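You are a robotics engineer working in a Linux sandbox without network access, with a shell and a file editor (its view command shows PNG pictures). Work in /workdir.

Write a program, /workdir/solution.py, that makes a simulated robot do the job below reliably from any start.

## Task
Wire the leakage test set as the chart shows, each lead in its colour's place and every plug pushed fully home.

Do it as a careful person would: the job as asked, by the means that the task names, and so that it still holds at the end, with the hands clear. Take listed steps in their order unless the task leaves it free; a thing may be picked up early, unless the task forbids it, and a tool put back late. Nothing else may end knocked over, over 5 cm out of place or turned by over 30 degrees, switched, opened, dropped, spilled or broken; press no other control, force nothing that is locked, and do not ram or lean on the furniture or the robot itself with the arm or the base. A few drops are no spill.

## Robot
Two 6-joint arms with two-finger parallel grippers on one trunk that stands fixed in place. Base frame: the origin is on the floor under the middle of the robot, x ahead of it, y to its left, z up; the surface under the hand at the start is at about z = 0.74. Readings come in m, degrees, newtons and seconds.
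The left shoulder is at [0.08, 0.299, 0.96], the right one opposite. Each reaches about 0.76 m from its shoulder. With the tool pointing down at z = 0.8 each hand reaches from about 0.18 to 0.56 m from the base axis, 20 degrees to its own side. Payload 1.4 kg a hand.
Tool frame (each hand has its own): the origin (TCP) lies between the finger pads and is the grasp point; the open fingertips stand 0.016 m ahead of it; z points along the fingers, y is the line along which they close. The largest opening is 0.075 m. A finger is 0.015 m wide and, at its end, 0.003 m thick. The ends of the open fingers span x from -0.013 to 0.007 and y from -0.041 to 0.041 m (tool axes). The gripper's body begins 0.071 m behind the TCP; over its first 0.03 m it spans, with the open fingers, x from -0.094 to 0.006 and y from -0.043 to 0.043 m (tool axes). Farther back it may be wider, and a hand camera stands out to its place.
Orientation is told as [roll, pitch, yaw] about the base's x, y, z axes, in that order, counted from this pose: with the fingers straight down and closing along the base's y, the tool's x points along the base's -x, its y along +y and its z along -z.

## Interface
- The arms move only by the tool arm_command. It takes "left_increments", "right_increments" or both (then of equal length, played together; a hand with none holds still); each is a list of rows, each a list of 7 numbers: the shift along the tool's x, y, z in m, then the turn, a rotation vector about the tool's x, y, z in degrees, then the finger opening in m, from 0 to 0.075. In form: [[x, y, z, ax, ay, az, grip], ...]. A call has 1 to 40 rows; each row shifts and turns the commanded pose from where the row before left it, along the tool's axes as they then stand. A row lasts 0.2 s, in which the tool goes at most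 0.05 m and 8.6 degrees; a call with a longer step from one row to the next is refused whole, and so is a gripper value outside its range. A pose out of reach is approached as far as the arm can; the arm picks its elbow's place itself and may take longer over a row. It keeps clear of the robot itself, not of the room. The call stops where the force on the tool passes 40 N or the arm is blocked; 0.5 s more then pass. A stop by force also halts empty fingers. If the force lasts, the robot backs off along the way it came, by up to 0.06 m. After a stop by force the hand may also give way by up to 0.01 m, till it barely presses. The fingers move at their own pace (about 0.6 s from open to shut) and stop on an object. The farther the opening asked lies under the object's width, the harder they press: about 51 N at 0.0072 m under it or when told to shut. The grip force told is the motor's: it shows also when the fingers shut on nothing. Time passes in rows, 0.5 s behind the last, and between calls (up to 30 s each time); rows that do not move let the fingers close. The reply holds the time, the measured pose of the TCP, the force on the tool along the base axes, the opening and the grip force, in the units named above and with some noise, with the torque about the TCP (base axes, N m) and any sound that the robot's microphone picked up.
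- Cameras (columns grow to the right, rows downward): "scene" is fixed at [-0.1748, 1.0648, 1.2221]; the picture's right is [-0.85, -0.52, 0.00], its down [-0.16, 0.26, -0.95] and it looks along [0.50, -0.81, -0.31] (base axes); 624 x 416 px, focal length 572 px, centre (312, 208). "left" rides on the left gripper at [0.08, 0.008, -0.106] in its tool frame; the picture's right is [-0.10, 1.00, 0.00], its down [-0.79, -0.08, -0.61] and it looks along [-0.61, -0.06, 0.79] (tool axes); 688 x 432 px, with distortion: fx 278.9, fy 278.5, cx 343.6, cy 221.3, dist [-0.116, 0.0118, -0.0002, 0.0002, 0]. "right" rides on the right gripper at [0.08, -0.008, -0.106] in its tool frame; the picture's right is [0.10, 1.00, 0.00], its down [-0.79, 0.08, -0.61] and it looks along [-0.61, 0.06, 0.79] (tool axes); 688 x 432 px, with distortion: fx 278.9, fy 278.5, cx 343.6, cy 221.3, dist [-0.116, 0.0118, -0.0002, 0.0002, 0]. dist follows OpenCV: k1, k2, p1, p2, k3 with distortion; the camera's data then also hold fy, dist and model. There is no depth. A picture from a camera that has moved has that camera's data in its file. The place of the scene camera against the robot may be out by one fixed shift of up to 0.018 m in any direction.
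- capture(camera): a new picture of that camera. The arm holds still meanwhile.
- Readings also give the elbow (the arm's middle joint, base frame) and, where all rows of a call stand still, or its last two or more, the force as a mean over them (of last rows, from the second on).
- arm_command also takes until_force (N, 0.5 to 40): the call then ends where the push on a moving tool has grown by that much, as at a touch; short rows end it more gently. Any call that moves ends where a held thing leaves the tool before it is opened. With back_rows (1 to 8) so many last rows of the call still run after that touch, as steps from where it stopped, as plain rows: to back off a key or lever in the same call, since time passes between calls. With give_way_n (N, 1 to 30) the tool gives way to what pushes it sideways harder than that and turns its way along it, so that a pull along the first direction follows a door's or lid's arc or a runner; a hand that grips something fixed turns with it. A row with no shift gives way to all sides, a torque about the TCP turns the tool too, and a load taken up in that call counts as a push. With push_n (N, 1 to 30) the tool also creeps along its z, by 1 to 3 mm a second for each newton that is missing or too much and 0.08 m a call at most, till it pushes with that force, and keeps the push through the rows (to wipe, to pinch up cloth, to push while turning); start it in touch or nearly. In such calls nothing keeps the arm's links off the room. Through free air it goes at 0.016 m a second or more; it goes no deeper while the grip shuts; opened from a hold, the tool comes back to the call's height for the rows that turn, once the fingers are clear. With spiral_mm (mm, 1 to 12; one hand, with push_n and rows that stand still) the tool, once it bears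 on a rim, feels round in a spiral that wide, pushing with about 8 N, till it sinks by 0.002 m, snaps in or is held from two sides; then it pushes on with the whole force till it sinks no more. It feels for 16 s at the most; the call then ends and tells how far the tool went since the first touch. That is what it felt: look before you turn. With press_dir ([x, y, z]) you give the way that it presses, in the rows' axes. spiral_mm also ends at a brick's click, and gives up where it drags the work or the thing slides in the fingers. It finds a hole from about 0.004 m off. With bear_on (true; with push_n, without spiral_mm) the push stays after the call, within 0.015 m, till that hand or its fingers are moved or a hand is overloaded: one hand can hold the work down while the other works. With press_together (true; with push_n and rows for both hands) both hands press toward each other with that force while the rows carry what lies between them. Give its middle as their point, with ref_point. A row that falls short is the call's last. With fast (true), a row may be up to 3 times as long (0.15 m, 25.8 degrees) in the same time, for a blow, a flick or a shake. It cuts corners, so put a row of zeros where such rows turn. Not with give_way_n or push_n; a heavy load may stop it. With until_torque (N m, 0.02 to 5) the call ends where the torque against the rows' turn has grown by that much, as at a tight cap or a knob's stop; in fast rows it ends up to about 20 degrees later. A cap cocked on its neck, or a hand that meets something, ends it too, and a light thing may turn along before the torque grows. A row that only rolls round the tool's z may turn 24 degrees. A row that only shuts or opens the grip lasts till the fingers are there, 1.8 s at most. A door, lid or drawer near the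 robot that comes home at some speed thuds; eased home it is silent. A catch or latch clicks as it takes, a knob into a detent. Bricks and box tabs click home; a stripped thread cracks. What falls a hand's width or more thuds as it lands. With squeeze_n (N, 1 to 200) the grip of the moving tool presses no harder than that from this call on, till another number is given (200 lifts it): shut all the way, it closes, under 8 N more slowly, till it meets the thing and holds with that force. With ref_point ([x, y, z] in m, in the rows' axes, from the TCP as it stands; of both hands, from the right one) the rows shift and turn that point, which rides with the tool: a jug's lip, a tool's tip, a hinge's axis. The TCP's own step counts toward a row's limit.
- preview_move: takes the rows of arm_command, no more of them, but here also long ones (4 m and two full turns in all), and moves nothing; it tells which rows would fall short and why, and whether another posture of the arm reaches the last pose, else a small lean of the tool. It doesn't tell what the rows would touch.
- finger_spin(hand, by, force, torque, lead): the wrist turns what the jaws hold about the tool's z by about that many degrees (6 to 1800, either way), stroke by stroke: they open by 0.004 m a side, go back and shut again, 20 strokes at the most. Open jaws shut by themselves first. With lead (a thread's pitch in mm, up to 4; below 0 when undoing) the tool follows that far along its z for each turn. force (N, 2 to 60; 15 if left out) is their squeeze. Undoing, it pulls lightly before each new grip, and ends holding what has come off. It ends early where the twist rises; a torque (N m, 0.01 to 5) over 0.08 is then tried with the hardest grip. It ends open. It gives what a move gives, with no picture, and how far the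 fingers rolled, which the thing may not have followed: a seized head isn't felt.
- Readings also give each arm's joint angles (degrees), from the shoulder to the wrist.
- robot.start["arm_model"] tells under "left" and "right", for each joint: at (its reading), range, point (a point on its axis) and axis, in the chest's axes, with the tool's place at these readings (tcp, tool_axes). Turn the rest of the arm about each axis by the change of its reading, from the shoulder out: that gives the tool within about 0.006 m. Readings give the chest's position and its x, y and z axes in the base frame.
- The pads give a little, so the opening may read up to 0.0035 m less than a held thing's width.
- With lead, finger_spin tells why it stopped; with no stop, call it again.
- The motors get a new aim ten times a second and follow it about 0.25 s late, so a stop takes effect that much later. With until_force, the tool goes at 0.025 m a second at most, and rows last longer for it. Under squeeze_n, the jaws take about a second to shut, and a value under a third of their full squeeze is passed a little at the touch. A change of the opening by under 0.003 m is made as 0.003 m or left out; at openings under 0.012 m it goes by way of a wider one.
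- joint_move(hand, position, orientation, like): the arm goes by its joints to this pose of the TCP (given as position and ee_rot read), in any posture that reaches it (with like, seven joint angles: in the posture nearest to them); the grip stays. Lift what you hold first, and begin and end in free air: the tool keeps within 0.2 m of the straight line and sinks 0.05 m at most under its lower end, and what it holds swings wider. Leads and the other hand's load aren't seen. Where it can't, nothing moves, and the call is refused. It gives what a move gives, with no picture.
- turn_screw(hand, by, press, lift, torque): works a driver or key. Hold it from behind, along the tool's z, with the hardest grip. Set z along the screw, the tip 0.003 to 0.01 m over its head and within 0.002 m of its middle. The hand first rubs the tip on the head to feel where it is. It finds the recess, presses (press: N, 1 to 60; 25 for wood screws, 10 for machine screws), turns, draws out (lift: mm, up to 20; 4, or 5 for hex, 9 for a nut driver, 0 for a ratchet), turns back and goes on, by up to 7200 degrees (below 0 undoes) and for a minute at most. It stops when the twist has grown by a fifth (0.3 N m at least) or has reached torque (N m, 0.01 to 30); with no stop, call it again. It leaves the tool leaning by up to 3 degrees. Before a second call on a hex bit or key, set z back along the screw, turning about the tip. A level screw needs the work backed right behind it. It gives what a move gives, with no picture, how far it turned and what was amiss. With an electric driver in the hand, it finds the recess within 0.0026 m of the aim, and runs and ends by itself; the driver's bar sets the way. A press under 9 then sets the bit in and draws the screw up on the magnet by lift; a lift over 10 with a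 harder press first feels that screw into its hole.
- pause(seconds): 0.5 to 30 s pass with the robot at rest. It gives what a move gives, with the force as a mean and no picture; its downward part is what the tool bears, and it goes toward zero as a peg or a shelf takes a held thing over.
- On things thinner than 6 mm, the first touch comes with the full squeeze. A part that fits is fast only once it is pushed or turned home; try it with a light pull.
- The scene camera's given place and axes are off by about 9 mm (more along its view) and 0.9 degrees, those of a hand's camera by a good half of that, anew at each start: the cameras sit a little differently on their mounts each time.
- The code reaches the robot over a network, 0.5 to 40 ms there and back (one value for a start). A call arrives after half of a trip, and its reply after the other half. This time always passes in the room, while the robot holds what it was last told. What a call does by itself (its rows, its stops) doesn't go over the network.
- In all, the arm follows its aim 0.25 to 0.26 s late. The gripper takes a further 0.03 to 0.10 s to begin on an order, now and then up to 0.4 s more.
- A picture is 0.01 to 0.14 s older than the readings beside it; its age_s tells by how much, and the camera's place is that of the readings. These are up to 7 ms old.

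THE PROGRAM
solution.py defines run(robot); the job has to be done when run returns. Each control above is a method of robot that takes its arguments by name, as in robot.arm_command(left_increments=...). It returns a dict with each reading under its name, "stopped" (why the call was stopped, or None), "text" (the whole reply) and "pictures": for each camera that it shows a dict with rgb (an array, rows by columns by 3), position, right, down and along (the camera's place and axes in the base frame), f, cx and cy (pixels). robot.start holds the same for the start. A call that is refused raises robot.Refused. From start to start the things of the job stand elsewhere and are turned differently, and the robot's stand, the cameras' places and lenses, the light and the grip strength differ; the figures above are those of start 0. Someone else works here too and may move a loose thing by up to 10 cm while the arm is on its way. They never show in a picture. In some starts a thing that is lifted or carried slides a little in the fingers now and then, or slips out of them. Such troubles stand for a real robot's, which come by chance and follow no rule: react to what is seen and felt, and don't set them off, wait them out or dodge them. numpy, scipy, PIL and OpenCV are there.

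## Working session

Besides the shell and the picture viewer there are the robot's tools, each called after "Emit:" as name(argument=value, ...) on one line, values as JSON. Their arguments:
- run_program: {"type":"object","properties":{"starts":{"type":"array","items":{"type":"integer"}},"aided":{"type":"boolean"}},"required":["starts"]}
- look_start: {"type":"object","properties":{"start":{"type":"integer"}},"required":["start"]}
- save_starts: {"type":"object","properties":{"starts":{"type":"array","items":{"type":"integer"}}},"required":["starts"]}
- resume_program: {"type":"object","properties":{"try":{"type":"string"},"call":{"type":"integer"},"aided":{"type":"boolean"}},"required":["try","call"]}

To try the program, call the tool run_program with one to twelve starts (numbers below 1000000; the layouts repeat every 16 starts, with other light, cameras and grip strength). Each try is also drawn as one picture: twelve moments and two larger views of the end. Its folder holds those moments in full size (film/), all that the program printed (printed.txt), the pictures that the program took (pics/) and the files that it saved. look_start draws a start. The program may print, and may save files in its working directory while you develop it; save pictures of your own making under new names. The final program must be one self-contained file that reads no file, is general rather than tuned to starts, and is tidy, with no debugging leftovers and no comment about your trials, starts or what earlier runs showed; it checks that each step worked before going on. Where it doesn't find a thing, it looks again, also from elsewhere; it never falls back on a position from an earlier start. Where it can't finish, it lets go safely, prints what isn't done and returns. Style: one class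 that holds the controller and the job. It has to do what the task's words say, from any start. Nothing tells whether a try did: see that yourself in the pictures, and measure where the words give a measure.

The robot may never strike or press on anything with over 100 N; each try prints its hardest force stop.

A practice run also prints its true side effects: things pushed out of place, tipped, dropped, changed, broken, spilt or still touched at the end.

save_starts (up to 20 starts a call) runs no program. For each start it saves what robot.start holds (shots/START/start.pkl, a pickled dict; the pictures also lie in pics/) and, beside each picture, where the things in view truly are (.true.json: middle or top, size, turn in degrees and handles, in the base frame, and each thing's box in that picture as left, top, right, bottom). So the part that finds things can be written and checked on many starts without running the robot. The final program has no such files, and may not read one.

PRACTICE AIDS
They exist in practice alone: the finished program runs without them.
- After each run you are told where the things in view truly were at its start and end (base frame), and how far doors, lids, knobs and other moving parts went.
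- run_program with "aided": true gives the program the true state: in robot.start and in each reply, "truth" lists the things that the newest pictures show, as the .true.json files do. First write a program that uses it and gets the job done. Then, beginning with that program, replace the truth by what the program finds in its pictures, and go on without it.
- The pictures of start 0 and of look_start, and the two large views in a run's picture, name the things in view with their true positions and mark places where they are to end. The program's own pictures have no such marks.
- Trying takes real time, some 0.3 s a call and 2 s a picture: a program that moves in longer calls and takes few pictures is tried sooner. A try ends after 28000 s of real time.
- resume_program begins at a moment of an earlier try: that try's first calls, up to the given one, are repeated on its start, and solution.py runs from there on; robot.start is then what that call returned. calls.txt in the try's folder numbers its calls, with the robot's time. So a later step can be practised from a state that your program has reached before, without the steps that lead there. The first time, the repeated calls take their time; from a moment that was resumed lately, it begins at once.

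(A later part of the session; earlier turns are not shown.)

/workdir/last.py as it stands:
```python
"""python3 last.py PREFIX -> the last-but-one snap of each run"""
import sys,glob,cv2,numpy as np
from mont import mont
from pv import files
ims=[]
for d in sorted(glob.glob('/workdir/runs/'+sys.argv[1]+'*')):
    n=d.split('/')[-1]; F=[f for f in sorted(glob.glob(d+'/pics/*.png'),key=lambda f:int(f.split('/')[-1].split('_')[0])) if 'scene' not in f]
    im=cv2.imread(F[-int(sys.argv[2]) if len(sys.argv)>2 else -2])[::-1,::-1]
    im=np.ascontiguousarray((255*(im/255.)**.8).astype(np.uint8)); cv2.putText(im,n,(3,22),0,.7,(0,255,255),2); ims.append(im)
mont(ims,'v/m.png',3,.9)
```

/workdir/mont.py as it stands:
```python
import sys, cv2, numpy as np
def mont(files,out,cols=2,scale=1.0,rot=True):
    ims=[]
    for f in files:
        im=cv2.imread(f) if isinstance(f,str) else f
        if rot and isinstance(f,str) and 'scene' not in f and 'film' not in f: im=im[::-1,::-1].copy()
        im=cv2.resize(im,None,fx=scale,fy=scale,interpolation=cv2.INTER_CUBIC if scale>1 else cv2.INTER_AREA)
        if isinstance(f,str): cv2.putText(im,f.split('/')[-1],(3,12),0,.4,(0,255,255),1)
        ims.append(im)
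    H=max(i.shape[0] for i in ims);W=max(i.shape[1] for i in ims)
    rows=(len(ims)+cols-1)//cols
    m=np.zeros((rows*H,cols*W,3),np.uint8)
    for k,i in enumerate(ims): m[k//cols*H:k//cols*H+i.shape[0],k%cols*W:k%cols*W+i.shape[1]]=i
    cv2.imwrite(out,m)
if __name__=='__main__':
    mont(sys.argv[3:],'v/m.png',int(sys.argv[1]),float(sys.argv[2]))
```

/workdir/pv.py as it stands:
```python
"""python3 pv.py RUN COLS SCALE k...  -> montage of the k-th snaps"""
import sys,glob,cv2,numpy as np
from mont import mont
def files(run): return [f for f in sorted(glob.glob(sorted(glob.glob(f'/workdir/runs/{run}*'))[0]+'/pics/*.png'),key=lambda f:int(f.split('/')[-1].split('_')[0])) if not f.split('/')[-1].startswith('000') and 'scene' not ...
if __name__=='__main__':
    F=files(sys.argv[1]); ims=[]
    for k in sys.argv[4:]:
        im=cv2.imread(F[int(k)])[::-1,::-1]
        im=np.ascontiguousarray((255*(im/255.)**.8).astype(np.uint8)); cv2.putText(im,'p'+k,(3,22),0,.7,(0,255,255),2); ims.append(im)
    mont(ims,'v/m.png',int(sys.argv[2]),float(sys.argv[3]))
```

Emit:
run_program(starts=[608,609,610,611,612,613,614,615,616,617,622,623])

```text
start 608: the program ran to its end; ended at 1106 s after 714 calls; force stops 1, the hardest at 54 N; side effects: none; picture: runs/057_start608/film.png
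truly, at the start (base frame, m): blue test lead middle [0.37, 0.304, 0.743]; blue banana plug middle [0.475, 0.361, 0.747], turned -72.0 degrees; blue banana plug middle [0.49, 0.317, 0.747], turned -72.0 degrees; black test lead middle [0.282, 0.244, 0.743]; black banana plug middle [0.404, 0.253, 0.747], turned -97.0 degrees; black banana plug middle [0.395, 0.205, 0.747], turned -97.0 degrees; green test lead middle [0.303, 0.134, 0.744]; green banana plug middle [0.42, 0.159, 0.747], turned -87.0 degrees; green banana plug middle [0.421, 0.113, 0.747], turned -94.0 degrees; red test lead middle [0.346, 0.092, 0.743]; red banana plug middle [0.456, 0.043, 0.747], turned -125.0 degrees; red banana plug middle [0.429, 0.006, 0.747], turned -123.0 degrees; yellow test lead middle [0.286, -0.046, 0.743]; yellow banana plug middle [0.406, -0.042, 0.747], turned -99.0 degrees; yellow banana plug middle [0.398, -0.088, 0.747], turned -99.0 degrees; dial panel middle [0.38, -0.388, 0.768], turned -90.0 degrees
truly, at the end (base frame, m): blue test lead middle [0.45, 0.023, 0.774]; blue banana plug middle [0.532, -0.078, 0.78], turned -90.0 degrees; blue banana plug middle [0.532, 0.098, 0.78], turned -90.0 degrees; black test lead middle [0.431, 0.26, 0.759]; black banana plug middle [0.532, 0.333, 0.78], turned -90.0 degrees; black banana plug middle [0.532, 0.138, 0.78], turned -90.0 degrees; green test lead middle [0.418, 0.025, 0.758]; green banana plug middle [0.532, 0.058, 0.78], turned -90.0 degrees; green banana plug middle [0.532, 0.002, 0.78], turned -90.0 degrees; red test lead middle [0.415, 0.267, 0.76]; red banana plug middle [0.532, 0.293, 0.78], turned -90.0 degrees; red banana plug middle [0.532, 0.233, 0.78], turned -90.0 degrees; yellow test lead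 middle [0.429, 0.079, 0.763]; yellow banana plug middle [0.532, 0.193, 0.78], turned -90.0 degrees; yellow banana plug middle [0.532, -0.038, 0.78], turned -90.0 degrees; dial panel middle [0.38, -0.388, 0.768], turned -90.0 degrees

start 609: the program ran to its end; ended at 1015 s after 648 calls; force stops 0; side effects: none; picture: runs/057_start609/film.png
truly, at the start (base frame, m): blue test lead middle [0.348, 0.357, 0.743]; blue banana plug middle [0.469, 0.356, 0.747], turned -101.0 degrees; blue banana plug middle [0.46, 0.311, 0.747], turned -101.0 degrees; black test lead middle [0.353, 0.211, 0.743]; black banana plug middle [0.466, 0.25, 0.747], turned -82.0 degrees; black banana plug middle [0.473, 0.204, 0.747], turned -82.0 degrees; green test lead middle [0.375, 0.12, 0.743]; green banana plug middle [0.491, 0.151, 0.747], turned -86.0 degrees; green banana plug middle [0.494, 0.105, 0.747], turned -86.0 degrees; red test lead middle [0.297, 0.001, 0.745]; red banana plug middle [0.398, 0.066, 0.747], turned -66.0 degrees; red banana plug middle [0.416, 0.023, 0.747], turned -72.0 degrees; yellow test lead middle [0.332, 0.001, 0.743]; yellow banana plug middle [0.444, -0.042, 0.747], turned -122.0 degrees; yellow banana plug middle [0.42, -0.081, 0.747], turned -121.0 degrees; dial panel middle [0.38, -0.388, 0.768], turned -90.0 degrees
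truly, at the end (base frame, m): blue test lead middle [0.442, 0.008, 0.77]; blue banana plug middle [0.532, -0.078, 0.78], turned -90.0 degrees; blue banana plug middle [0.532, 0.098, 0.78], turned -90.0 degrees; black test lead middle [0.424, 0.233, 0.758]; black banana plug middle [0.532, 0.333, 0.78], turned -89.0 degrees; black banana plug middle [0.532, 0.138, 0.78], turned -90.0 degrees; green test lead middle [0.417, 0.034, 0.757]; green banana plug middle [0.532, 0.058, 0.78], turned -90.0 degrees; green banana plug middle [0.532, 0.002, 0.78], turned -90.0 degrees; red test lead middle [0.416, 0.262, 0.76]; red banana plug middle [0.532, 0.293, 0.78], turned -90.0 degrees; red banana plug middle [0.532, 0.233, 0.78], turned -90.0 degrees; yellow test lead middle [0.429, 0.079, 0.764]; yellow banana plug middle [0.532, 0.193, 0.78], turned -90.0 degrees; yellow banana plug middle [0.533, -0.038, 0.78], turned -90.0 degrees; dial panel middle [0.38, -0.388, 0.768], turned -90.0 degrees

start 610: the program ran to its end; ended at 1069 s after 687 calls; force stops 0; side effects: none; picture: runs/057_start610/film.png
truly, at the start (base frame, m): blue test lead middle [0.301, 0.216, 0.744]; blue banana plug middle [0.392, 0.296, 0.747], turned -58.0 degrees; blue banana plug middle [0.415, 0.256, 0.747], turned -59.0 degrees; black test lead middle [0.325, 0.231, 0.743]; black banana plug middle [0.439, 0.193, 0.747], turned -119.0 degrees; black banana plug middle [0.417, 0.153, 0.747], turned -120.0 degrees; green test lead middle [0.295, 0.106, 0.743]; green banana plug middle [0.415, 0.094, 0.747], turned -107.0 degrees; green banana plug middle [0.402, 0.05, 0.747], turned -107.0 degrees; red test lead middle [0.298, -0.024, 0.743]; red banana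 plug middle [0.417, -0.009, 0.747], turned -94.0 degrees; red banana plug middle [0.414, -0.055, 0.747], turned -94.0 degrees; yellow test lead middle [0.29, -0.142, 0.743]; yellow banana plug middle [0.395, -0.098, 0.747], turned -68.0 degrees; yellow banana plug middle [0.412, -0.14, 0.747], turned -68.0 degrees; dial panel middle [0.33, -0.438, 0.768], turned -90.0 degrees
truly, at the end (base frame, m): blue test lead middle [0.396, -0.005, 0.773]; blue banana plug middle [0.482, 0.048, 0.78], turned -90.0 degrees; blue banana plug middle [0.482, -0.128, 0.78], turned -62.0 degrees; black test lead middle [0.391, 0.151, 0.766]; black banana plug middle [0.482, 0.283, 0.78], turned -89.0 degrees; black banana plug middle [0.482, 0.088, 0.78], turned -90.0 degrees; green test lead middle [0.367, -0.025, 0.758]; green banana plug middle [0.482, 0.008, 0.78], turned -90.0 degrees; green banana plug middle [0.482, -0.048, 0.78], turned -90.0 degrees; red test lead middle [0.367, 0.208, 0.76]; red banana plug middle [0.482, 0.243, 0.78], turned -90.0 degrees; red banana plug middle [0.482, 0.183, 0.78], turned -90.0 degrees; yellow test lead middle [0.382, 0.015, 0.765]; yellow banana plug middle [0.482, 0.143, 0.78], turned -90.0 degrees; yellow banana plug middle [0.482, -0.088, 0.78], turned -90.0 degrees; dial panel middle [0.33, -0.438, 0.768], turned -90.0 degrees

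start 611: the program ran to its end; ended at 1078 s after 685 calls; force stops 0; side effects: none; picture: runs/057_start611/film.png
truly, at the start (base frame, m): blue test lead middle [0.308, 0.147, 0.743]; blue banana plug middle [0.421, 0.189, 0.747], turned -81.0 degrees; blue banana plug middle [0.427, 0.144, 0.747], turned -83.0 degrees; black test lead middle [0.304, 0.079, 0.744]; black banana plug middle [0.422, 0.1, 0.747], turned -89.0 degrees; black banana plug middle [0.422, 0.053, 0.747], turned -95.0 degrees; green test lead middle [0.362, -0.049, 0.743]; green banana plug middle [0.472, 0.0, 0.747], turned -77.0 degrees; green banana plug middle [0.482, -0.045, 0.747], turned -77.0 degrees; red test lead middle [0.325, -0.145, 0.743]; red banana plug middle [0.432, -0.09, 0.747], turned -74.0 degrees; red banana plug middle [0.444, -0.134, 0.747], turned -74.0 degrees; yellow test lead middle [0.319, -0.206, 0.744]; yellow banana plug middle [0.44, -0.211, 0.747], turned -102.0 degrees; yellow banana plug middle [0.427, -0.256, 0.747], turned -103.0 degrees; green pointer knob middle [0.36, -0.31, 0.749], turned -75.0 degrees
truly, at the end (base frame, m): blue test lead middle [0.431, -0.15, 0.787]; blue banana plug middle [0.532, -0.228, 0.78], turned -1.0 degrees; blue banana plug middle [0.532, -0.052, 0.78], turned -90.0 degrees; black test lead middle [0.424, 0.088, 0.759]; black banana plug middle [0.532, 0.183, 0.78], turned -89.0 degrees; black banana plug middle [0.532, -0.012, 0.78], turned -90.0 degrees; green test lead middle [0.417, -0.125, 0.758]; green banana plug middle [0.533, -0.092, 0.78], turned -90.0 degrees; green banana plug middle [0.533, -0.148, 0.78], turned -90.0 degrees; red test lead middle [0.416, 0.115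, 0.76]; red banana plug middle [0.532, 0.143, 0.78], turned -90.0 degrees; red banana plug middle [0.532, 0.083, 0.78], turned -90.0 degrees; yellow test lead middle [0.429, -0.071, 0.763]; yellow banana plug middle [0.532, 0.043, 0.78], turned -90.0 degrees; yellow banana plug middle [0.533, -0.188, 0.78], turned -90.0 degrees; yellow switch deck middle [0.357, -0.369, 0.767], turned -110.0 degrees

start 612: the program ran to its end; ended at 1414 s after 955 calls; force stops 0; side effects: none; picture: runs/057_start612/film.png
truly, at the start (base frame, m): blue test lead middle [0.33, 0.189, 0.743]; blue banana plug middle [0.418, 0.27, 0.747], turned -58.0 degrees; blue banana plug middle [0.442, 0.23, 0.747], turned -58.0 degrees; black test lead middle [0.285, 0.097, 0.744]; black banana plug middle [0.391, 0.147, 0.747], turned -71.0 degrees; black banana plug middle [0.406, 0.106, 0.747], turned -84.0 degrees; green test lead middle [0.297, 0.074, 0.744]; green banana plug middle [0.42, 0.049, 0.747], turned -112.0 degrees; green banana plug middle [0.39, 0.009, 0.747], turned -108.0 degrees; red test lead middle [0.327, -0.027, 0.743]; red banana plug middle [0.445, -0.043, 0.747], turned -109.0 degrees; red banana plug middle [0.431, -0.087, 0.747], turned -109.0 degrees; yellow test lead middle [0.307, -0.122, 0.743]; yellow banana plug middle [0.421, -0.16, 0.747], turned -119.0 degrees; yellow banana plug middle [0.399, -0.2, 0.747], turned -119.0 degrees; dial panel middle [0.33, -0.488, 0.768], turned -90.0 degrees
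truly, at the end (base frame, m): blue test lead middle [0.392, -0.092, 0.768]; blue banana plug middle [0.482, -0.178, 0.78], turned -90.0 degrees; blue banana plug middle [0.482, -0.002, 0.78], turned -90.0 degrees; black test lead middle [0.381, 0.115, 0.756]; black banana plug middle [0.482, 0.233, 0.78], turned -90.0 degrees; black banana plug middle [0.482, 0.038, 0.78], turned -90.0 degrees; green test lead middle [0.37, -0.061, 0.755]; green banana plug middle [0.482, -0.042, 0.78], turned -90.0 degrees; green banana plug middle [0.482, -0.098, 0.78], turned -90.0 degrees; red test lead middle [0.367, 0.156, 0.759]; red banana plug middle [0.482, 0.193, 0.78], turned -90.0 degrees; red banana plug middle [0.482, 0.133, 0.78], turned -90.0 degrees; yellow test lead middle [0.38, -0.021, 0.76]; yellow banana plug middle [0.482, 0.093, 0.78], turned -90.0 degrees; yellow banana plug middle [0.482, -0.138, 0.78], turned -90.0 degrees; dial panel middle [0.33, -0.488, 0.768], turned -90.0 degrees

start 613: the program ran to its end; ended at 865 s after 547 calls; force stops 0; side effects: none; picture: runs/057_start613/film.png
truly, at the start (base frame, m): blue test lead middle [0.271, 0.394, 0.742]; blue banana plug middle [0.388, 0.364, 0.747], turned -115.0 degrees; blue banana plug middle [0.368, 0.323, 0.747], turned -115.0 degrees; black test lead middle [0.329, 0.316, 0.748]; black banana plug middle [0.437, 0.266, 0.747], turned -123.0 degrees; black banana plug middle [0.412, 0.227, 0.747], turned -123.0 degrees; green test lead middle [0.262, 0.169, 0.743]; green banana plug middle [0.382, 0.157, 0.747], turned -107.0 degrees; green banana plug middle [0.368, 0.113, 0.747], turned -107.0 degrees; red test lead middle [0.308, 0.063, 0.743];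 red banana plug middle [0.426, 0.041, 0.747], turned -111.0 degrees; red banana plug middle [0.409, -0.001, 0.747], turned -111.0 degrees; yellow test lead middle [0.291, -0.095, 0.743]; yellow banana plug middle [0.408, -0.07, 0.747], turned -89.0 degrees; yellow banana plug middle [0.409, -0.116, 0.747], turned -89.0 degrees; dial panel middle [0.33, -0.388, 0.768], turned -90.0 degrees
truly, at the end (base frame, m): blue test lead middle [0.392, 0.012, 0.77]; blue banana plug middle [0.482, -0.078, 0.78], turned -90.0 degrees; blue banana plug middle [0.482, 0.098, 0.78], turned -90.0 degrees; black test lead middle [0.374, 0.242, 0.762]; black banana plug middle [0.482, 0.333, 0.78], turned -90.0 degrees; black banana plug middle [0.482, 0.138, 0.78], turned -90.0 degrees; green test lead middle [0.367, 0.025, 0.758]; green banana plug middle [0.482, 0.058, 0.78], turned -90.0 degrees; green banana plug middle [0.482, 0.002, 0.78], turned -90.0 degrees; red test lead middle [0.366, 0.256, 0.761]; red banana plug middle [0.482, 0.293, 0.78], turned -90.0 degrees; red banana plug middle [0.482, 0.233, 0.78], turned -90.0 degrees; yellow test lead middle [0.379, 0.077, 0.764]; yellow banana plug middle [0.482, 0.193, 0.78], turned -90.0 degrees; yellow banana plug middle [0.482, -0.038, 0.78], turned -90.0 degrees; dial panel middle [0.33, -0.388, 0.768], turned -90.0 degrees

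start 614: the program ran to its end; ended at 1174 s after 759 calls; force stops 0; side effects: none; picture: runs/057_start614/film.png
truly, at the start (base frame, m): blue test lead middle [0.349, 0.205, 0.744]; blue banana plug middle [0.451, 0.27, 0.747], turned -66.0 degrees; blue banana plug middle [0.468, 0.227, 0.747], turned -71.0 degrees; black test lead middle [0.375, 0.146, 0.743]; black banana plug middle [0.491, 0.178, 0.747], turned -83.0 degrees; black banana plug middle [0.493, 0.132, 0.747], turned -86.0 degrees; green test lead middle [0.313, 0.013, 0.743]; green banana plug middle [0.417, 0.072, 0.747], turned -72.0 degrees; green banana plug middle [0.432, 0.028, 0.747], turned -72.0 degrees; red test lead middle [0.307, -0.102, 0.743]; red banana plug middle [0.417, -0.054, 0.747], turned -77.0 degrees; red banana plug middle [0.427, -0.099, 0.747], turned -77.0 degrees; yellow test lead middle [0.369, -0.203, 0.743]; yellow banana plug middle [0.481, -0.158, 0.747], turned -78.0 degrees; yellow banana plug middle [0.49, -0.203, 0.747], turned -79.0 degrees; green pointer knob middle [0.361, -0.262, 0.749], turned -79.0 degrees
truly, at the end (base frame, m): blue test lead middle [0.442, -0.09, 0.769]; blue banana plug middle [0.532, -0.178, 0.78], turned -90.0 degrees; blue banana plug middle [0.532, -0.002, 0.78], turned -90.0 degrees; black test lead middle [0.426, 0.125, 0.756]; black banana plug middle [0.532, 0.233, 0.78], turned -89.0 degrees; black banana plug middle [0.532, 0.038, 0.78], turned -90.0 degrees; green test lead middle [0.418, -0.081, 0.756]; green banana plug middle [0.532, -0.042, 0.78], turned -90.0 degrees; green banana plug middle [0.532, -0.098, 0.78], turned -90.0 degrees; red test lead middle [0.416, 0.161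, 0.76]; red banana plug middle [0.532, 0.193, 0.78], turned -90.0 degrees; red banana plug middle [0.532, 0.133, 0.78], turned -90.0 degrees; yellow test lead middle [0.429, -0.022, 0.762]; yellow banana plug middle [0.532, 0.093, 0.78], turned -90.0 degrees; yellow banana plug middle [0.532, -0.138, 0.78], turned -90.0 degrees; dial panel middle [0.38, -0.488, 0.768], turned -90.0 degrees

start 615: the program ran to its end; ended at 1458 s after 943 calls; force stops 2, the hardest at 43 N; side effects: none; picture: runs/057_start615/film.png
truly, at the start (base frame, m): blue test lead middle [0.238, 0.28, 0.744]; blue banana plug middle [0.339, 0.351, 0.747], turned -68.0 degrees; blue banana plug middle [0.35, 0.308, 0.747], turned -62.0 degrees; black test lead middle [0.242, 0.255, 0.746]; black banana plug middle [0.364, 0.254, 0.747], turned -101.0 degrees; black banana plug middle [0.352, 0.21, 0.747], turned -101.0 degrees; green test lead middle [0.26, 0.119, 0.744]; green banana plug middle [0.376, 0.151, 0.747], turned -86.0 degrees; green banana plug middle [0.379, 0.105, 0.747], turned -86.0 degrees; red test lead middle [0.267, 0.06, 0.743]; red banana plug middle [0.387, 0.063, 0.747], turned -100.0 degrees; red banana plug middle [0.379, 0.017, 0.747], turned -100.0 degrees; yellow test lead middle [0.305, -0.07, 0.743]; yellow banana plug middle [0.422, -0.043, 0.747], turned -88.0 degrees; yellow banana plug middle [0.423, -0.089, 0.747], turned -88.0 degrees; green pointer knob middle [0.31, -0.16, 0.749], turned -75.0 degrees
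truly, at the end (base frame, m): blue test lead middle [0.422, 0.06, 0.787]; blue banana plug middle [0.482, -0.078, 0.78], turned -91.0 degrees; blue banana plug middle [0.482, 0.098, 0.78], turned -90.0 degrees; black test lead middle [0.419, 0.204, 0.792]; black banana plug middle [0.48, 0.332, 0.78], turned -88.0 degrees; black banana plug middle [0.481, 0.138, 0.78], turned -90.0 degrees; green test lead middle [0.367, 0.026, 0.759]; green banana plug middle [0.482, 0.058, 0.78], turned -90.0 degrees; green banana plug middle [0.482, 0.002, 0.78], turned -90.0 degrees; red test lead middle [0.378, 0.283, 0.775]; red banana plug middle [0.48, 0.293, 0.78], turned -90.0 degrees; red banana plug middle [0.482, 0.233, 0.78], turned -90.0 degrees; yellow test lead middle [0.379, 0.076, 0.77]; yellow banana plug middle [0.482, 0.193, 0.78], turned -90.0 degrees; yellow banana plug middle [0.482, -0.038, 0.78], turned -90.0 degrees; dial panel middle [0.33, -0.388, 0.768], turned -90.0 degrees

start 616: the program ran to its end; ended at 1119 s after 711 calls; force stops 0; side effects: none; picture: runs/057_start616/film.png
truly, at the start (base frame, m): blue test lead middle [0.313, 0.184, 0.743]; blue banana plug middle [0.406, 0.26, 0.747], turned -61.0 degrees; blue banana plug middle [0.427, 0.219, 0.747], turned -61.0 degrees; black test lead middle [0.287, 0.108, 0.744]; black banana plug middle [0.395, 0.155, 0.747], turned -79.0 degrees; black banana plug middle [0.409, 0.109, 0.747], turned -80.0 degrees; green test lead middle [0.379, 0.052, 0.743]; green banana plug middle [0.496, 0.081, 0.747], turned -87.0 degrees; green banana plug middle [0.498, 0.035, 0.747], turned -87.0 degrees; red test lead middle [0.362, -0.078, 0.743]; red banana plug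 middle [0.469, -0.023, 0.747], turned -74.0 degrees; red banana plug middle [0.482, -0.068, 0.747], turned -74.0 degrees; yellow test lead middle [0.376, -0.171, 0.743]; yellow banana plug middle [0.482, -0.116, 0.747], turned -74.0 degrees; yellow banana plug middle [0.495, -0.16, 0.747], turned -74.0 degrees; green pointer knob middle [0.36, -0.26, 0.749], turned -75.0 degrees
truly, at the end (base frame, m): blue test lead middle [0.442, -0.093, 0.769]; blue banana plug middle [0.532, -0.178, 0.78], turned -90.0 degrees; blue banana plug middle [0.532, -0.002, 0.78], turned -90.0 degrees; black test lead middle [0.425, 0.138, 0.758]; black banana plug middle [0.532, 0.233, 0.78], turned -90.0 degrees; black banana plug middle [0.532, 0.038, 0.78], turned -90.0 degrees; green test lead middle [0.423, -0.069, 0.758]; green banana plug middle [0.532, -0.042, 0.78], turned -75.0 degrees; green banana plug middle [0.532, -0.098, 0.78], turned -90.0 degrees; red test lead middle [0.416, 0.164, 0.76]; red banana plug middle [0.532, 0.193, 0.78], turned -90.0 degrees; red banana plug middle [0.532, 0.133, 0.78], turned -90.0 degrees; yellow test lead middle [0.431, -0.019, 0.759]; yellow banana plug middle [0.532, 0.093, 0.78], turned -90.0 degrees; yellow banana plug middle [0.532, -0.138, 0.78], turned -90.0 degrees; dial panel middle [0.38, -0.488, 0.768], turned -90.0 degrees

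start 617: the program ran to its end; ended at 1261 s after 826 calls; force stops 0; side effects: none; picture: runs/057_start617/film.png
truly, at the start (base frame, m): blue test lead middle [0.373, 0.258, 0.743]; blue banana plug middle [0.493, 0.275, 0.747], turned -93.0 degrees; blue banana plug middle [0.49, 0.229, 0.747], turned -93.0 degrees; black test lead middle [0.293, 0.173, 0.743]; black banana plug middle [0.411, 0.155, 0.747], turned -110.0 degrees; black banana plug middle [0.396, 0.111, 0.747], turned -110.0 degrees; green test lead middle [0.358, -0.032, 0.743]; green banana plug middle [0.456, 0.038, 0.747], turned -66.0 degrees; green banana plug middle [0.475, -0.005, 0.747], turned -69.0 degrees; red test lead middle [0.367, -0.086, 0.745]; red banana plug middle [0.483, -0.061, 0.747], turned -87.0 degrees; red banana plug middle [0.485, -0.107, 0.747], turned -89.0 degrees; yellow test lead middle [0.307, -0.181, 0.743]; yellow banana plug middle [0.425, -0.158, 0.747], turned -90.0 degrees; yellow banana plug middle [0.424, -0.204, 0.747], turned -90.0 degrees; dial panel middle [0.38, -0.488, 0.768], turned -90.0 degrees
truly, at the end (base frame, m): blue test lead middle [0.442, -0.091, 0.776]; blue banana plug middle [0.532, -0.178, 0.78], turned -90.0 degrees; blue banana plug middle [0.532, -0.002, 0.78], turned -90.0 degrees; black test lead middle [0.424, 0.135, 0.758]; black banana plug middle [0.532, 0.233, 0.78], turned -90.0 degrees; black banana plug middle [0.532, 0.038, 0.78], turned -90.0 degrees; green test lead middle [0.417, -0.075, 0.758]; green banana plug middle [0.532, -0.042, 0.78], turned -90.0 degrees; green banana plug middle [0.532, -0.098, 0.78], turned -90.0 degrees; red test lead middle [0.417, 0.157,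 0.759]; red banana plug middle [0.532, 0.193, 0.78], turned -90.0 degrees; red banana plug middle [0.532, 0.133, 0.78], turned -90.0 degrees; yellow test lead middle [0.429, -0.021, 0.764]; yellow banana plug middle [0.532, 0.093, 0.78], turned -90.0 degrees; yellow banana plug middle [0.532, -0.138, 0.78], turned -90.0 degrees; dial panel middle [0.38, -0.488, 0.768], turned -90.0 degrees

start 622: the program ran to its end; ended at 1232 s after 774 calls; force stops 0; side effects: none; picture: runs/057_start622/film.png
truly, at the start (base frame, m): blue test lead middle [0.367, 0.197, 0.743]; blue banana plug middle [0.484, 0.222, 0.747], turned -89.0 degrees; blue banana plug middle [0.485, 0.176, 0.747], turned -89.0 degrees; black test lead middle [0.281, 0.073, 0.743]; black banana plug middle [0.399, 0.095, 0.747], turned -91.0 degrees; black banana plug middle [0.398, 0.049, 0.747], turned -91.0 degrees; green test lead middle [0.357, -0.043, 0.743]; green banana plug middle [0.47, -0.003, 0.747], turned -82.0 degrees; green banana plug middle [0.477, -0.049, 0.747], turned -82.0 degrees; red test lead middle [0.286, -0.131, 0.743]; red banana plug middle [0.397, -0.081, 0.747], turned -76.0 degrees; red banana plug middle [0.403, -0.126, 0.747], turned -78.0 degrees; yellow test lead middle [0.319, -0.2, 0.744]; yellow banana plug middle [0.439, -0.2, 0.747], turned -101.0 degrees; yellow banana plug middle [0.43, -0.245, 0.747], turned -102.0 degrees; green pointer knob middle [0.36, -0.31, 0.749], turned -75.0 degrees
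truly, at the end (base frame, m): blue test lead middle [0.441, -0.14, 0.768]; blue banana plug middle [0.532, -0.228, 0.78], turned -90.0 degrees; blue banana plug middle [0.532, -0.052, 0.78], turned -90.0 degrees; black test lead middle [0.426, 0.086, 0.753]; black banana plug middle [0.532, 0.183, 0.78], turned -90.0 degrees; black banana plug middle [0.532, -0.012, 0.78], turned -90.0 degrees; green test lead middle [0.421, -0.125, 0.754]; green banana plug middle [0.532, -0.092, 0.78], turned -90.0 degrees; green banana plug middle [0.533, -0.148, 0.78], turned -90.0 degrees; red test lead middle [0.445, 0.064, 0.76]; red banana plug middle [0.532, 0.143, 0.78], turned -90.0 degrees; red banana plug middle [0.532, 0.083, 0.78], turned -77.0 degrees; yellow test lead middle [0.447, -0.056, 0.769]; yellow banana plug middle [0.532, 0.043, 0.78], turned -90.0 degrees; yellow banana plug middle [0.532, -0.188, 0.78], turned -90.0 degrees; yellow switch deck middle [0.357, -0.369, 0.767], turned -110.0 degrees

start 623: the program ran to its end; ended at 1419 s after 937 calls; force stops 0; side effects: none; picture: runs/057_start623/film.png
truly, at the start (base frame, m): blue test lead middle [0.287, 0.076, 0.743]; blue banana plug middle [0.391, 0.136, 0.747], turned -71.0 degrees; blue banana plug middle [0.406, 0.092, 0.747], turned -71.0 degrees; black test lead middle [0.376, 0.112, 0.744]; black banana plug middle [0.496, 0.129, 0.747], turned -96.0 degrees; black banana plug middle [0.491, 0.083, 0.747], turned -96.0 degrees; green test lead middle [0.354, 0.003, 0.743]; green banana plug middle [0.471, 0.032, 0.747], turned -87.0 degrees; green banana plug middle [0.473, -0.014, 0.747], turned -87.0 degrees; red test lead middle [0.357, -0.092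, 0.743]; red banana plug middle [0.475, -0.114, 0.747], turned -112.0 degrees; red banana plug middle [0.458, -0.156, 0.747], turned -112.0 degrees; yellow test lead middle [0.338, -0.267, 0.743]; yellow banana plug middle [0.458, -0.264, 0.747], turned -100.0 degrees; yellow banana plug middle [0.451, -0.31, 0.747], turned -100.0 degrees; green pointer knob middle [0.36, -0.36, 0.749], turned -75.0 degrees
truly, at the end (base frame, m): blue test lead middle [0.442, -0.188, 0.769]; blue banana plug middle [0.532, -0.278, 0.78], turned -90.0 degrees; blue banana plug middle [0.532, -0.102, 0.78], turned -90.0 degrees; black test lead middle [0.424, 0.036, 0.758]; black banana plug middle [0.532, 0.133, 0.78], turned -90.0 degrees; black banana plug middle [0.532, -0.062, 0.78], turned -90.0 degrees; green test lead middle [0.418, -0.176, 0.758]; green banana plug middle [0.532, -0.142, 0.78], turned -90.0 degrees; green banana plug middle [0.532, -0.198, 0.78], turned -90.0 degrees; red test lead middle [0.426, 0.041, 0.768]; red banana plug middle [0.532, 0.093, 0.78], turned 73.0 degrees; red banana plug middle [0.532, 0.033, 0.78], turned -90.0 degrees; yellow test lead middle [0.429, -0.122, 0.763]; yellow banana plug middle [0.532, -0.007, 0.78], turned -90.0 degrees; yellow banana plug middle [0.532, -0.238, 0.78], turned -90.0 degrees; yellow switch deck middle [0.357, -0.419, 0.767], turned -110.0 degrees
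```

```bash
cd /workdir; for d in runs/057_*; do echo $d; cat $d/printed.txt; done; python3 last.py 057 2; ls runs/057_start615 runs/057_start615/film; ls runs/057_start615/pics | wc -l
```

```text
runs/057_start608
runs/057_start609
runs/057_start610
runs/057_start611
runs/057_start612
runs/057_start613
runs/057_start614
runs/057_start615
runs/057_start616
runs/057_start617
runs/057_start622
runs/057_start623
runs/057_start615:
calls.txt
film
film.png
pics
printed.txt
solution.py

runs/057_start615/film:
00_0s.png
01_36s.png
02_97s.png
03_147s.png
04_205s.png
05_339s.png
06_501s.png
07_767s.png
08_899s.png
09_1053s.png
10_1301s.png
11_1458s.png
492
```

View /workdir/runs/057_start615/film.png

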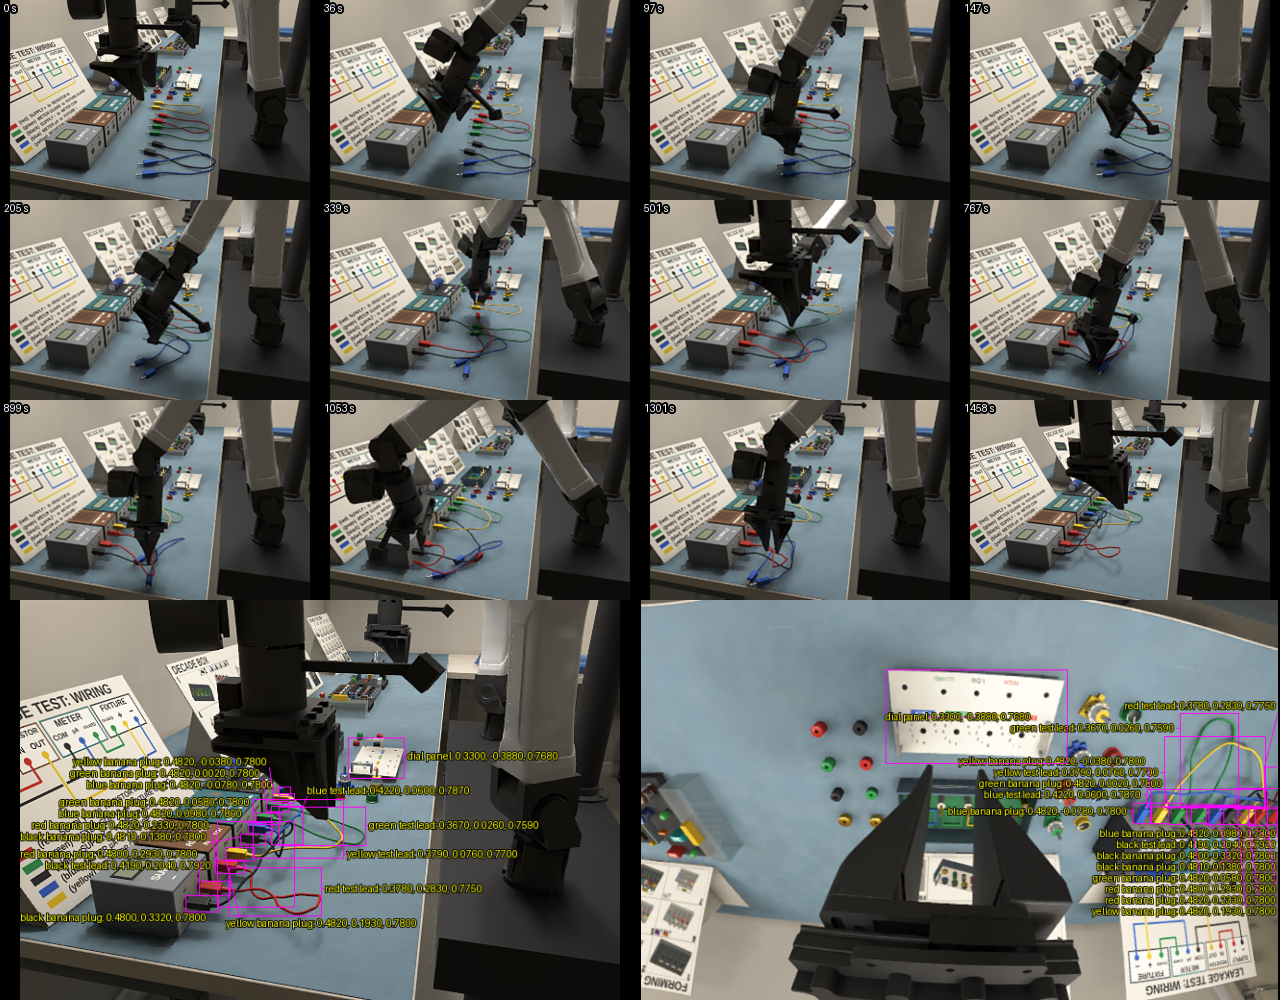

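```bash
cd /workdir; ls runs/057_start615/pics | tail -30; cat pv.py; cat tl.py; sed -n 1,110p src/0_head.py
```

```text
931_left.json
931_left.png
943_left.json
943_left.png
945_left.json
945_left.png
947_left.json
947_left.png
949_left.json
949_left.png
951_left.json
951_left.png
964_left.json
964_left.png
966_left.json
966_left.png
968_left.json
968_left.png
975_left.json
975_left.png
989_left.json
989_left.png
992_left.json
992_left.png
994_left.json
994_left.png
996_left.json
996_left.png
998_left.json
998_left.png
"""python3 pv.py RUN COLS SCALE k...  -> montage of the k-th snaps"""
import sys,glob,cv2,numpy as np
from mont import mont
def files(run): return [f for f in sorted(glob.glob(sorted(glob.glob(f'/workdir/runs/{run}*'))[0]+'/pics/*.png'),key=lambda f:int(f.split('/')[-1].split('_')[0])) if not f.split('/')[-1].startswith('000') and 'scene' not in f]
if __name__=='__main__':
    F=files(sys.argv[1]); ims=[]
    for k in sys.argv[4:]:
        im=cv2.imread(F[int(k)])[::-1,::-1]
        im=np.ascontiguousarray((255*(im/255.)**.8).astype(np.uint8)); cv2.putText(im,'p'+k,(3,22),0,.7,(0,255,255),2); ims.append(im)
    mont(ims,'v/m.png',int(sys.argv[2]),float(sys.argv[3]))
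"""timeline of a run: durations between captures with camera places"""
import sys,glob,json,numpy as np
d=sorted(glob.glob('/workdir/runs/'+sys.argv[1]+'*'))[0]
pics=[f for f in sorted(glob.glob(d+'/pics/*.json'),key=lambda f:int(f.split('/')[-1].split('_')[0])) if 'true' not in f and not f.split('/')[-1].startswith('000')]
t0=0; out=[];k=0
for l in open(d+'/calls.txt'):
    w=l.split(); n=int(w[0]); t=float(w[1])
    if w[3]=='capture':
        j=json.load(open(pics[k]))
        if n>=int(sys.argv[2]): print(' '.join(out),'| p%d n%d t%.0f %s'%(k,n,t,pics[k].split('_')[-1][0]),*np.round(np.array(j['position'])*100).astype(int).tolist())
        out=[];k+=1
    else: out.append('%.1f'%(t-t0))
    t0=t
print(out)
"""Wire the leakage test set as its chart shows.

All work is planned in the bench frame: its origin lies on the bench top under the middle of the
instruments' fronts, x points into the instruments, y to the left along them and z up.  Each hand's
camera finds this frame from the sockets and panels, which also calibrates the arm's readings.
A plug's frame lies in the middle of its body, with x along the pin.  A hand's frame lies between
the lowest corners of its fingertips, with the tool's axes.  Poses are 4 x 4 matrices.
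"""
import itertools
from types import SimpleNamespace

import cv2
import numpy as np
from scipy.spatial.transform import Rotation

HANDS = ("left", "right")
SIDE = {"left": 1, "right": -1}
JOINTS = [0, 1, 3, 4, 5, 6]
FINGERS_DOWN = np.diag([-1.0, 1.0, -1.0])

# The test set (m): sockets from left to right, panels as (middle, half width).
SOCKET_Y = np.array([205.5, 165.5, 105.5, 65.5, 10.5, -29.5, -69.5, -125.5, -165.5, -205.5]) / 1000
SOCKET_Z, SOCKET_RADIUS = 0.040, 0.00785
PANELS = np.array([[185.5, 47.0], [85.5, 41.6], [-29.5, 62.2], [-165.5, 62.1]]) / 1000
PANEL_TOP, PANEL_SOCKETS = 0.072, ((0, 1), (2, 3), (4, 5, 6), (7, 8, 9))

# A plug (m): half its body, the rounding of its edges, its dim rim in pictures, its pin and its strain relief.
BODY, ROUNDING, RIM = np.array([0.016, 0.007, 0.007]), 0.002, 0.0003
PIN_TIP, PIN_RADIUS = 0.033, 0.002
PIN_LENGTH = PIN_TIP - BODY[0]
RELIEF_END, RELIEF_RADII = -0.028, (0.0045, 0.0024)

# The leads' hues, as log(R/G) and log(B/G) less those of the bench top.
HUES = {"black": (0.17, -0.08), "red": (1.20, -0.18), "green": (-0.70, -0.62), "yellow": (0.30, -1.15),
        "blue": (-0.35, 0.57)}

# One half of the loop in which a plugged lead hangs, as x and the y from its middle, and the room to leave it (m).
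LOOP, LOOP_ROOM = ((-0.15, 0.047), (-0.19, 0.015)), 0.02

# The chart's inks, as shares of its white.
INKS = {"black": (0.25, 0.25, 0.25), "red": (0.75, 0.25, 0.25), "green": (0.25, 0.62, 0.35),
        "blue": (0.25, 0.40, 0.80), "yellow": (0.95, 0.78, 0.28)}

# How far a plug may be from where it is expected (m, radians): on the bench, on a cable, in a socket.
LYING = (0.01, 0.01, 0.0006, 0.03, 0.03, 0.3)
PROPPED = (0.01, 0.005, 0.005, 0.4, 0.15, 0.3)
SEATED = (0.005, 0.0005, 0.0003, 0.05, 0.015, 0.03)

# The stiffness of the arms' joints (N m per radian), and the lean of the fingers on a plug (degrees).
STIFFNESS = np.array([250.0, 300.0, 200.0, 14.0, 12.0, 8.0])
LEAST_BEND = 22  # degrees that an elbow stays from being straight
TILT = 28
FLEX = 0.00025  # m per N that the readings run ahead of a pushing hand

# The left hand's poses (x, y, z, yaw, tilt) to find the test set (base frame), then to calibrate and to read
# the chart (bench frame).  The right hand searches and calibrates in their mirror images.
SEARCH_POSES = ((0.30, 0.05, 0.98, 0, 32), (0.28, 0.15, 1.0, 0, 30), (0.28, -0.05, 1.0, 0, 30),
                (0.34, 0.1, 0.94, 0, 38), (0.26, 0.0, 0.92, 0, 30))
SURVEY_POSES = ((-0.12, 0.00, 0.17, 0, 30), (-0.10, -0.08, 0.10, 15, 30), (-0.17, -0.03, 0.13, 0, 0),
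                (-0.17, 0.08, 0.09, 30, 12), (-0.09, 0.16, 0.10, -20, 30), (-0.19, 0.12, 0.08, -35, 10),
                (-0.08, 0.06, 0.08, 0, 25), (-0.20, 0.03, 0.10, 0, 30))
CHART_POSES = ((-0.04, 0.03, 0.26, 0, 58), (0.0, 0.08, 0.27, 0, 56), (-0.1, 0.0, 0.26, 0, 60),
               (-0.06, 0.12, 0.3, 0, 55))

# Where the pin is aimed, in turn, as long as it misses its hole (mm from the hole's middle).
AIMS = ((0, 0, 0), (0, 0, 0), (0, 0, 2), (0, 0, -2), (0, -1.5, 0), (0, 1.5, 0))

# The pushes on a plug, in turn: force (N), pitch and yaw (degrees).  A lead that pulls by SNAG (N) is caught.
PUSHES = [(force, 0, 0) for force in (0, 4, 7, 10, 12, 14, 16, 18)] + [
    (force, size * pitch, size * yaw) for force, size in ((18, 2), (19, 4), (21, 2))
    for pitch, yaw in ((-1, 0), (1, 0), (0, 1), (0, -1))] + [(21, 0, 0)]
SNAG = 16
HARDEST_PUSH = 25  # N, as read
SLACK, LEAD_LENGTH = 0.28, 0.44  # m that a lead's plugs can be apart without a pull, and that it hangs down
TRUNK = (0.16, 0, 0.85)  # the upper front edge of the robot's stand
HOME = 0.0008  # m that a plug may seem to stand out; twice that once it has been pushed again

# The fingertips in the tool frame, and the corners of a finger from its tip (y outward).
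FINGERTIPS = np.array([0.007, 0.0, 0.016])
FINGER = np.array([[0, 0, 0], [0, 2, 0], [-12, 0, 0], [-12, 2, 0], [0, 24, -56], [0, 26, -72], [0, 2, -72],
                   [-75, 2, -68], [-75, 26, -68]]) / 1000
GRIPPER = np.array(list(itertools.product((-0.1, 0.003), (-0.048, 0.048), (-0.1, -0.068))))
OPEN = 0.075

# The fingers' squeeze (N): on a cable, so that a caught one slips through; to feel what is between them; on a plug.
PINCH, FEEL, FIRM = 5, 12, 200
OUT_OF_REACH = "out of reach"


def pose(position=(0, 0, 0), turn=(0, 0, 0)):
    """The pose with this position and this rotation vector (radians)."""
    result = np.eye(4)
    result[:3, :3] = cv2.Rodrigues(np.array(turn, float))[0]
    result[:3, 3] = position
    return result


def twist(transform):
    """Position and rotation vector of a pose, as six numbers."""
    return np.r_[transform[:3, 3], Rotation.from_matrix(transform[:3, :3]).as_rotvec()]


def inverse(transform):
    return np.linalg.inv(transform)


def apply(transform, points):
    return np.asarray(points) @ transform[:3, :3].T + transform[:3, 3]
```

View /workdir/v/m.png

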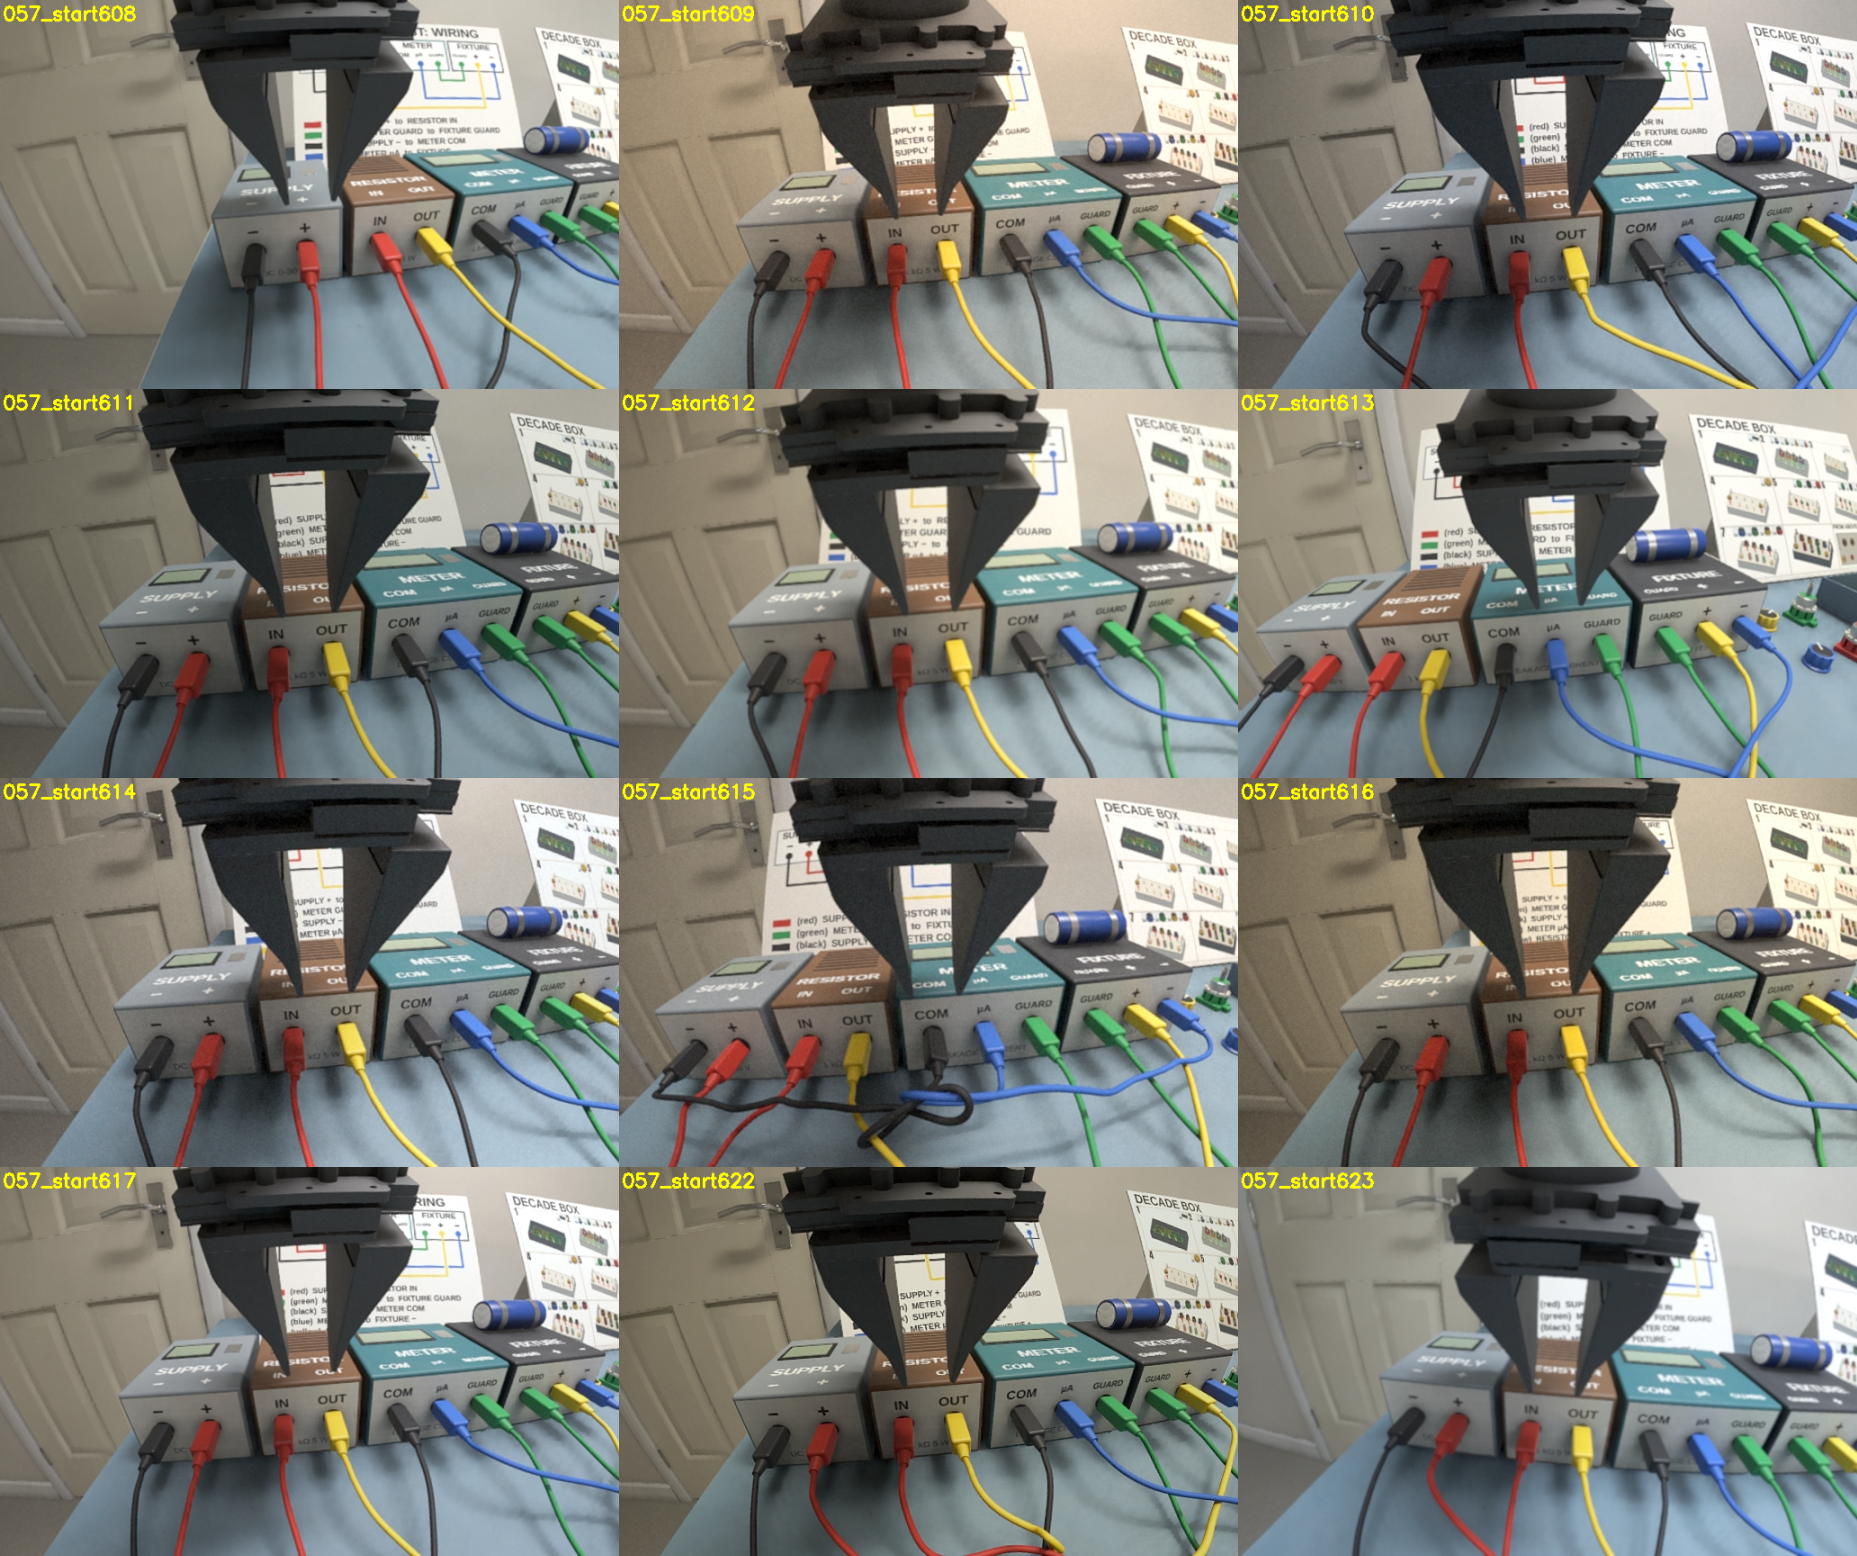

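```bash
cd /workdir; python3 tl.py 057_start615 800; python3 pv.py 057_start615 3 0.9 -12 -11 -10 -9 -8 -7 -6 -5 -4 -3 -2 -1
```

```text
2.2 0.9 0.9 1.5 1.0 1.3 1.5 1.9 0.9 | p207 n805 t1229 l 23 7 82
2.5 | p208 n807 t1231 l 22 7 86
17.0 | p209 n809 t1248 l 31 24 85
1.2 0.9 0.9 1.0 | p210 n814 t1252 l 32 23 85
1.0 0.9 0.9 0.9 | p211 n819 t1256 l 32 23 85
1.4 1.6 1.5 1.5 1.3 1.5 1.5 1.4 1.3 1.3 2.9 1.1 1.2 1.5 1.3 | p212 n835 t1278 l 33 23 91
1.8 | p213 n837 t1280 l 33 32 91
1.8 | p214 n839 t1282 l 33 34 91
1.7 | p215 n841 t1284 l 33 29 91
1.8 | p216 n843 t1286 l 33 21 91
2.0 | p217 n845 t1288 l 33 9 91
2.3 | p218 n847 t1290 l 33 -4 91
3.3 | p219 n849 t1293 l 23 29 100
1.7 | p220 n851 t1295 l 30 36 100
6.1 | p221 n853 t1301 l 34 26 90
1.3 | p222 n855 t1302 l 40 25 87
2.1 1.0 0.9 1.9 0.9 1.6 1.1 1.5 1.7 0.9 | p223 n866 t1316 l 40 25 82
2.5 | p224 n868 t1319 l 40 24 86
21.0 | p225 n870 t1340 l 30 10 85
1.2 0.9 | p226 n873 t1342 l 32 10 85
1.4 1.5 1.5 1.6 1.5 1.3 2.1 1.1 1.2 1.5 1.3 | p227 n885 t1358 l 33 10 91
2.9 | p228 n887 t1361 l 22 36 100
1.8 | p229 n889 t1363 l 29 43 101
5.1 | p230 n891 t1368 l 31 28 89
1.4 | p231 n893 t1369 l 28 32 86
2.2 0.9 1.0 1.9 0.9 1.5 0.9 1.2 1.5 1.5 0.9 | p232 n905 t1384 l 28 32 82
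2.6 | p233 n907 t1386 l 27 31 86
28.3 | p234 n909 t1414 l 30 -8 85
1.4 0.9 1.0 0.9 0.9 0.9 | p235 n916 t1420 l 32 -8 85
1.4 1.6 1.5 1.5 1.5 1.3 1.6 1.5 2.5 1.1 1.2 1.5 1.3 | p236 n930 t1440 l 33 -9 91
4.1 | p237 n932 t1444 l 33 32 91
1.5 | p238 n934 t1446 l 33 33 91
2.3 | p239 n936 t1448 l 33 22 91
2.1 | p240 n938 t1450 l 33 9 91
1.6 | p241 n940 t1452 l 33 13 91
2.5 | p242 n942 t1454 l 33 -4 91
['3.6']
```

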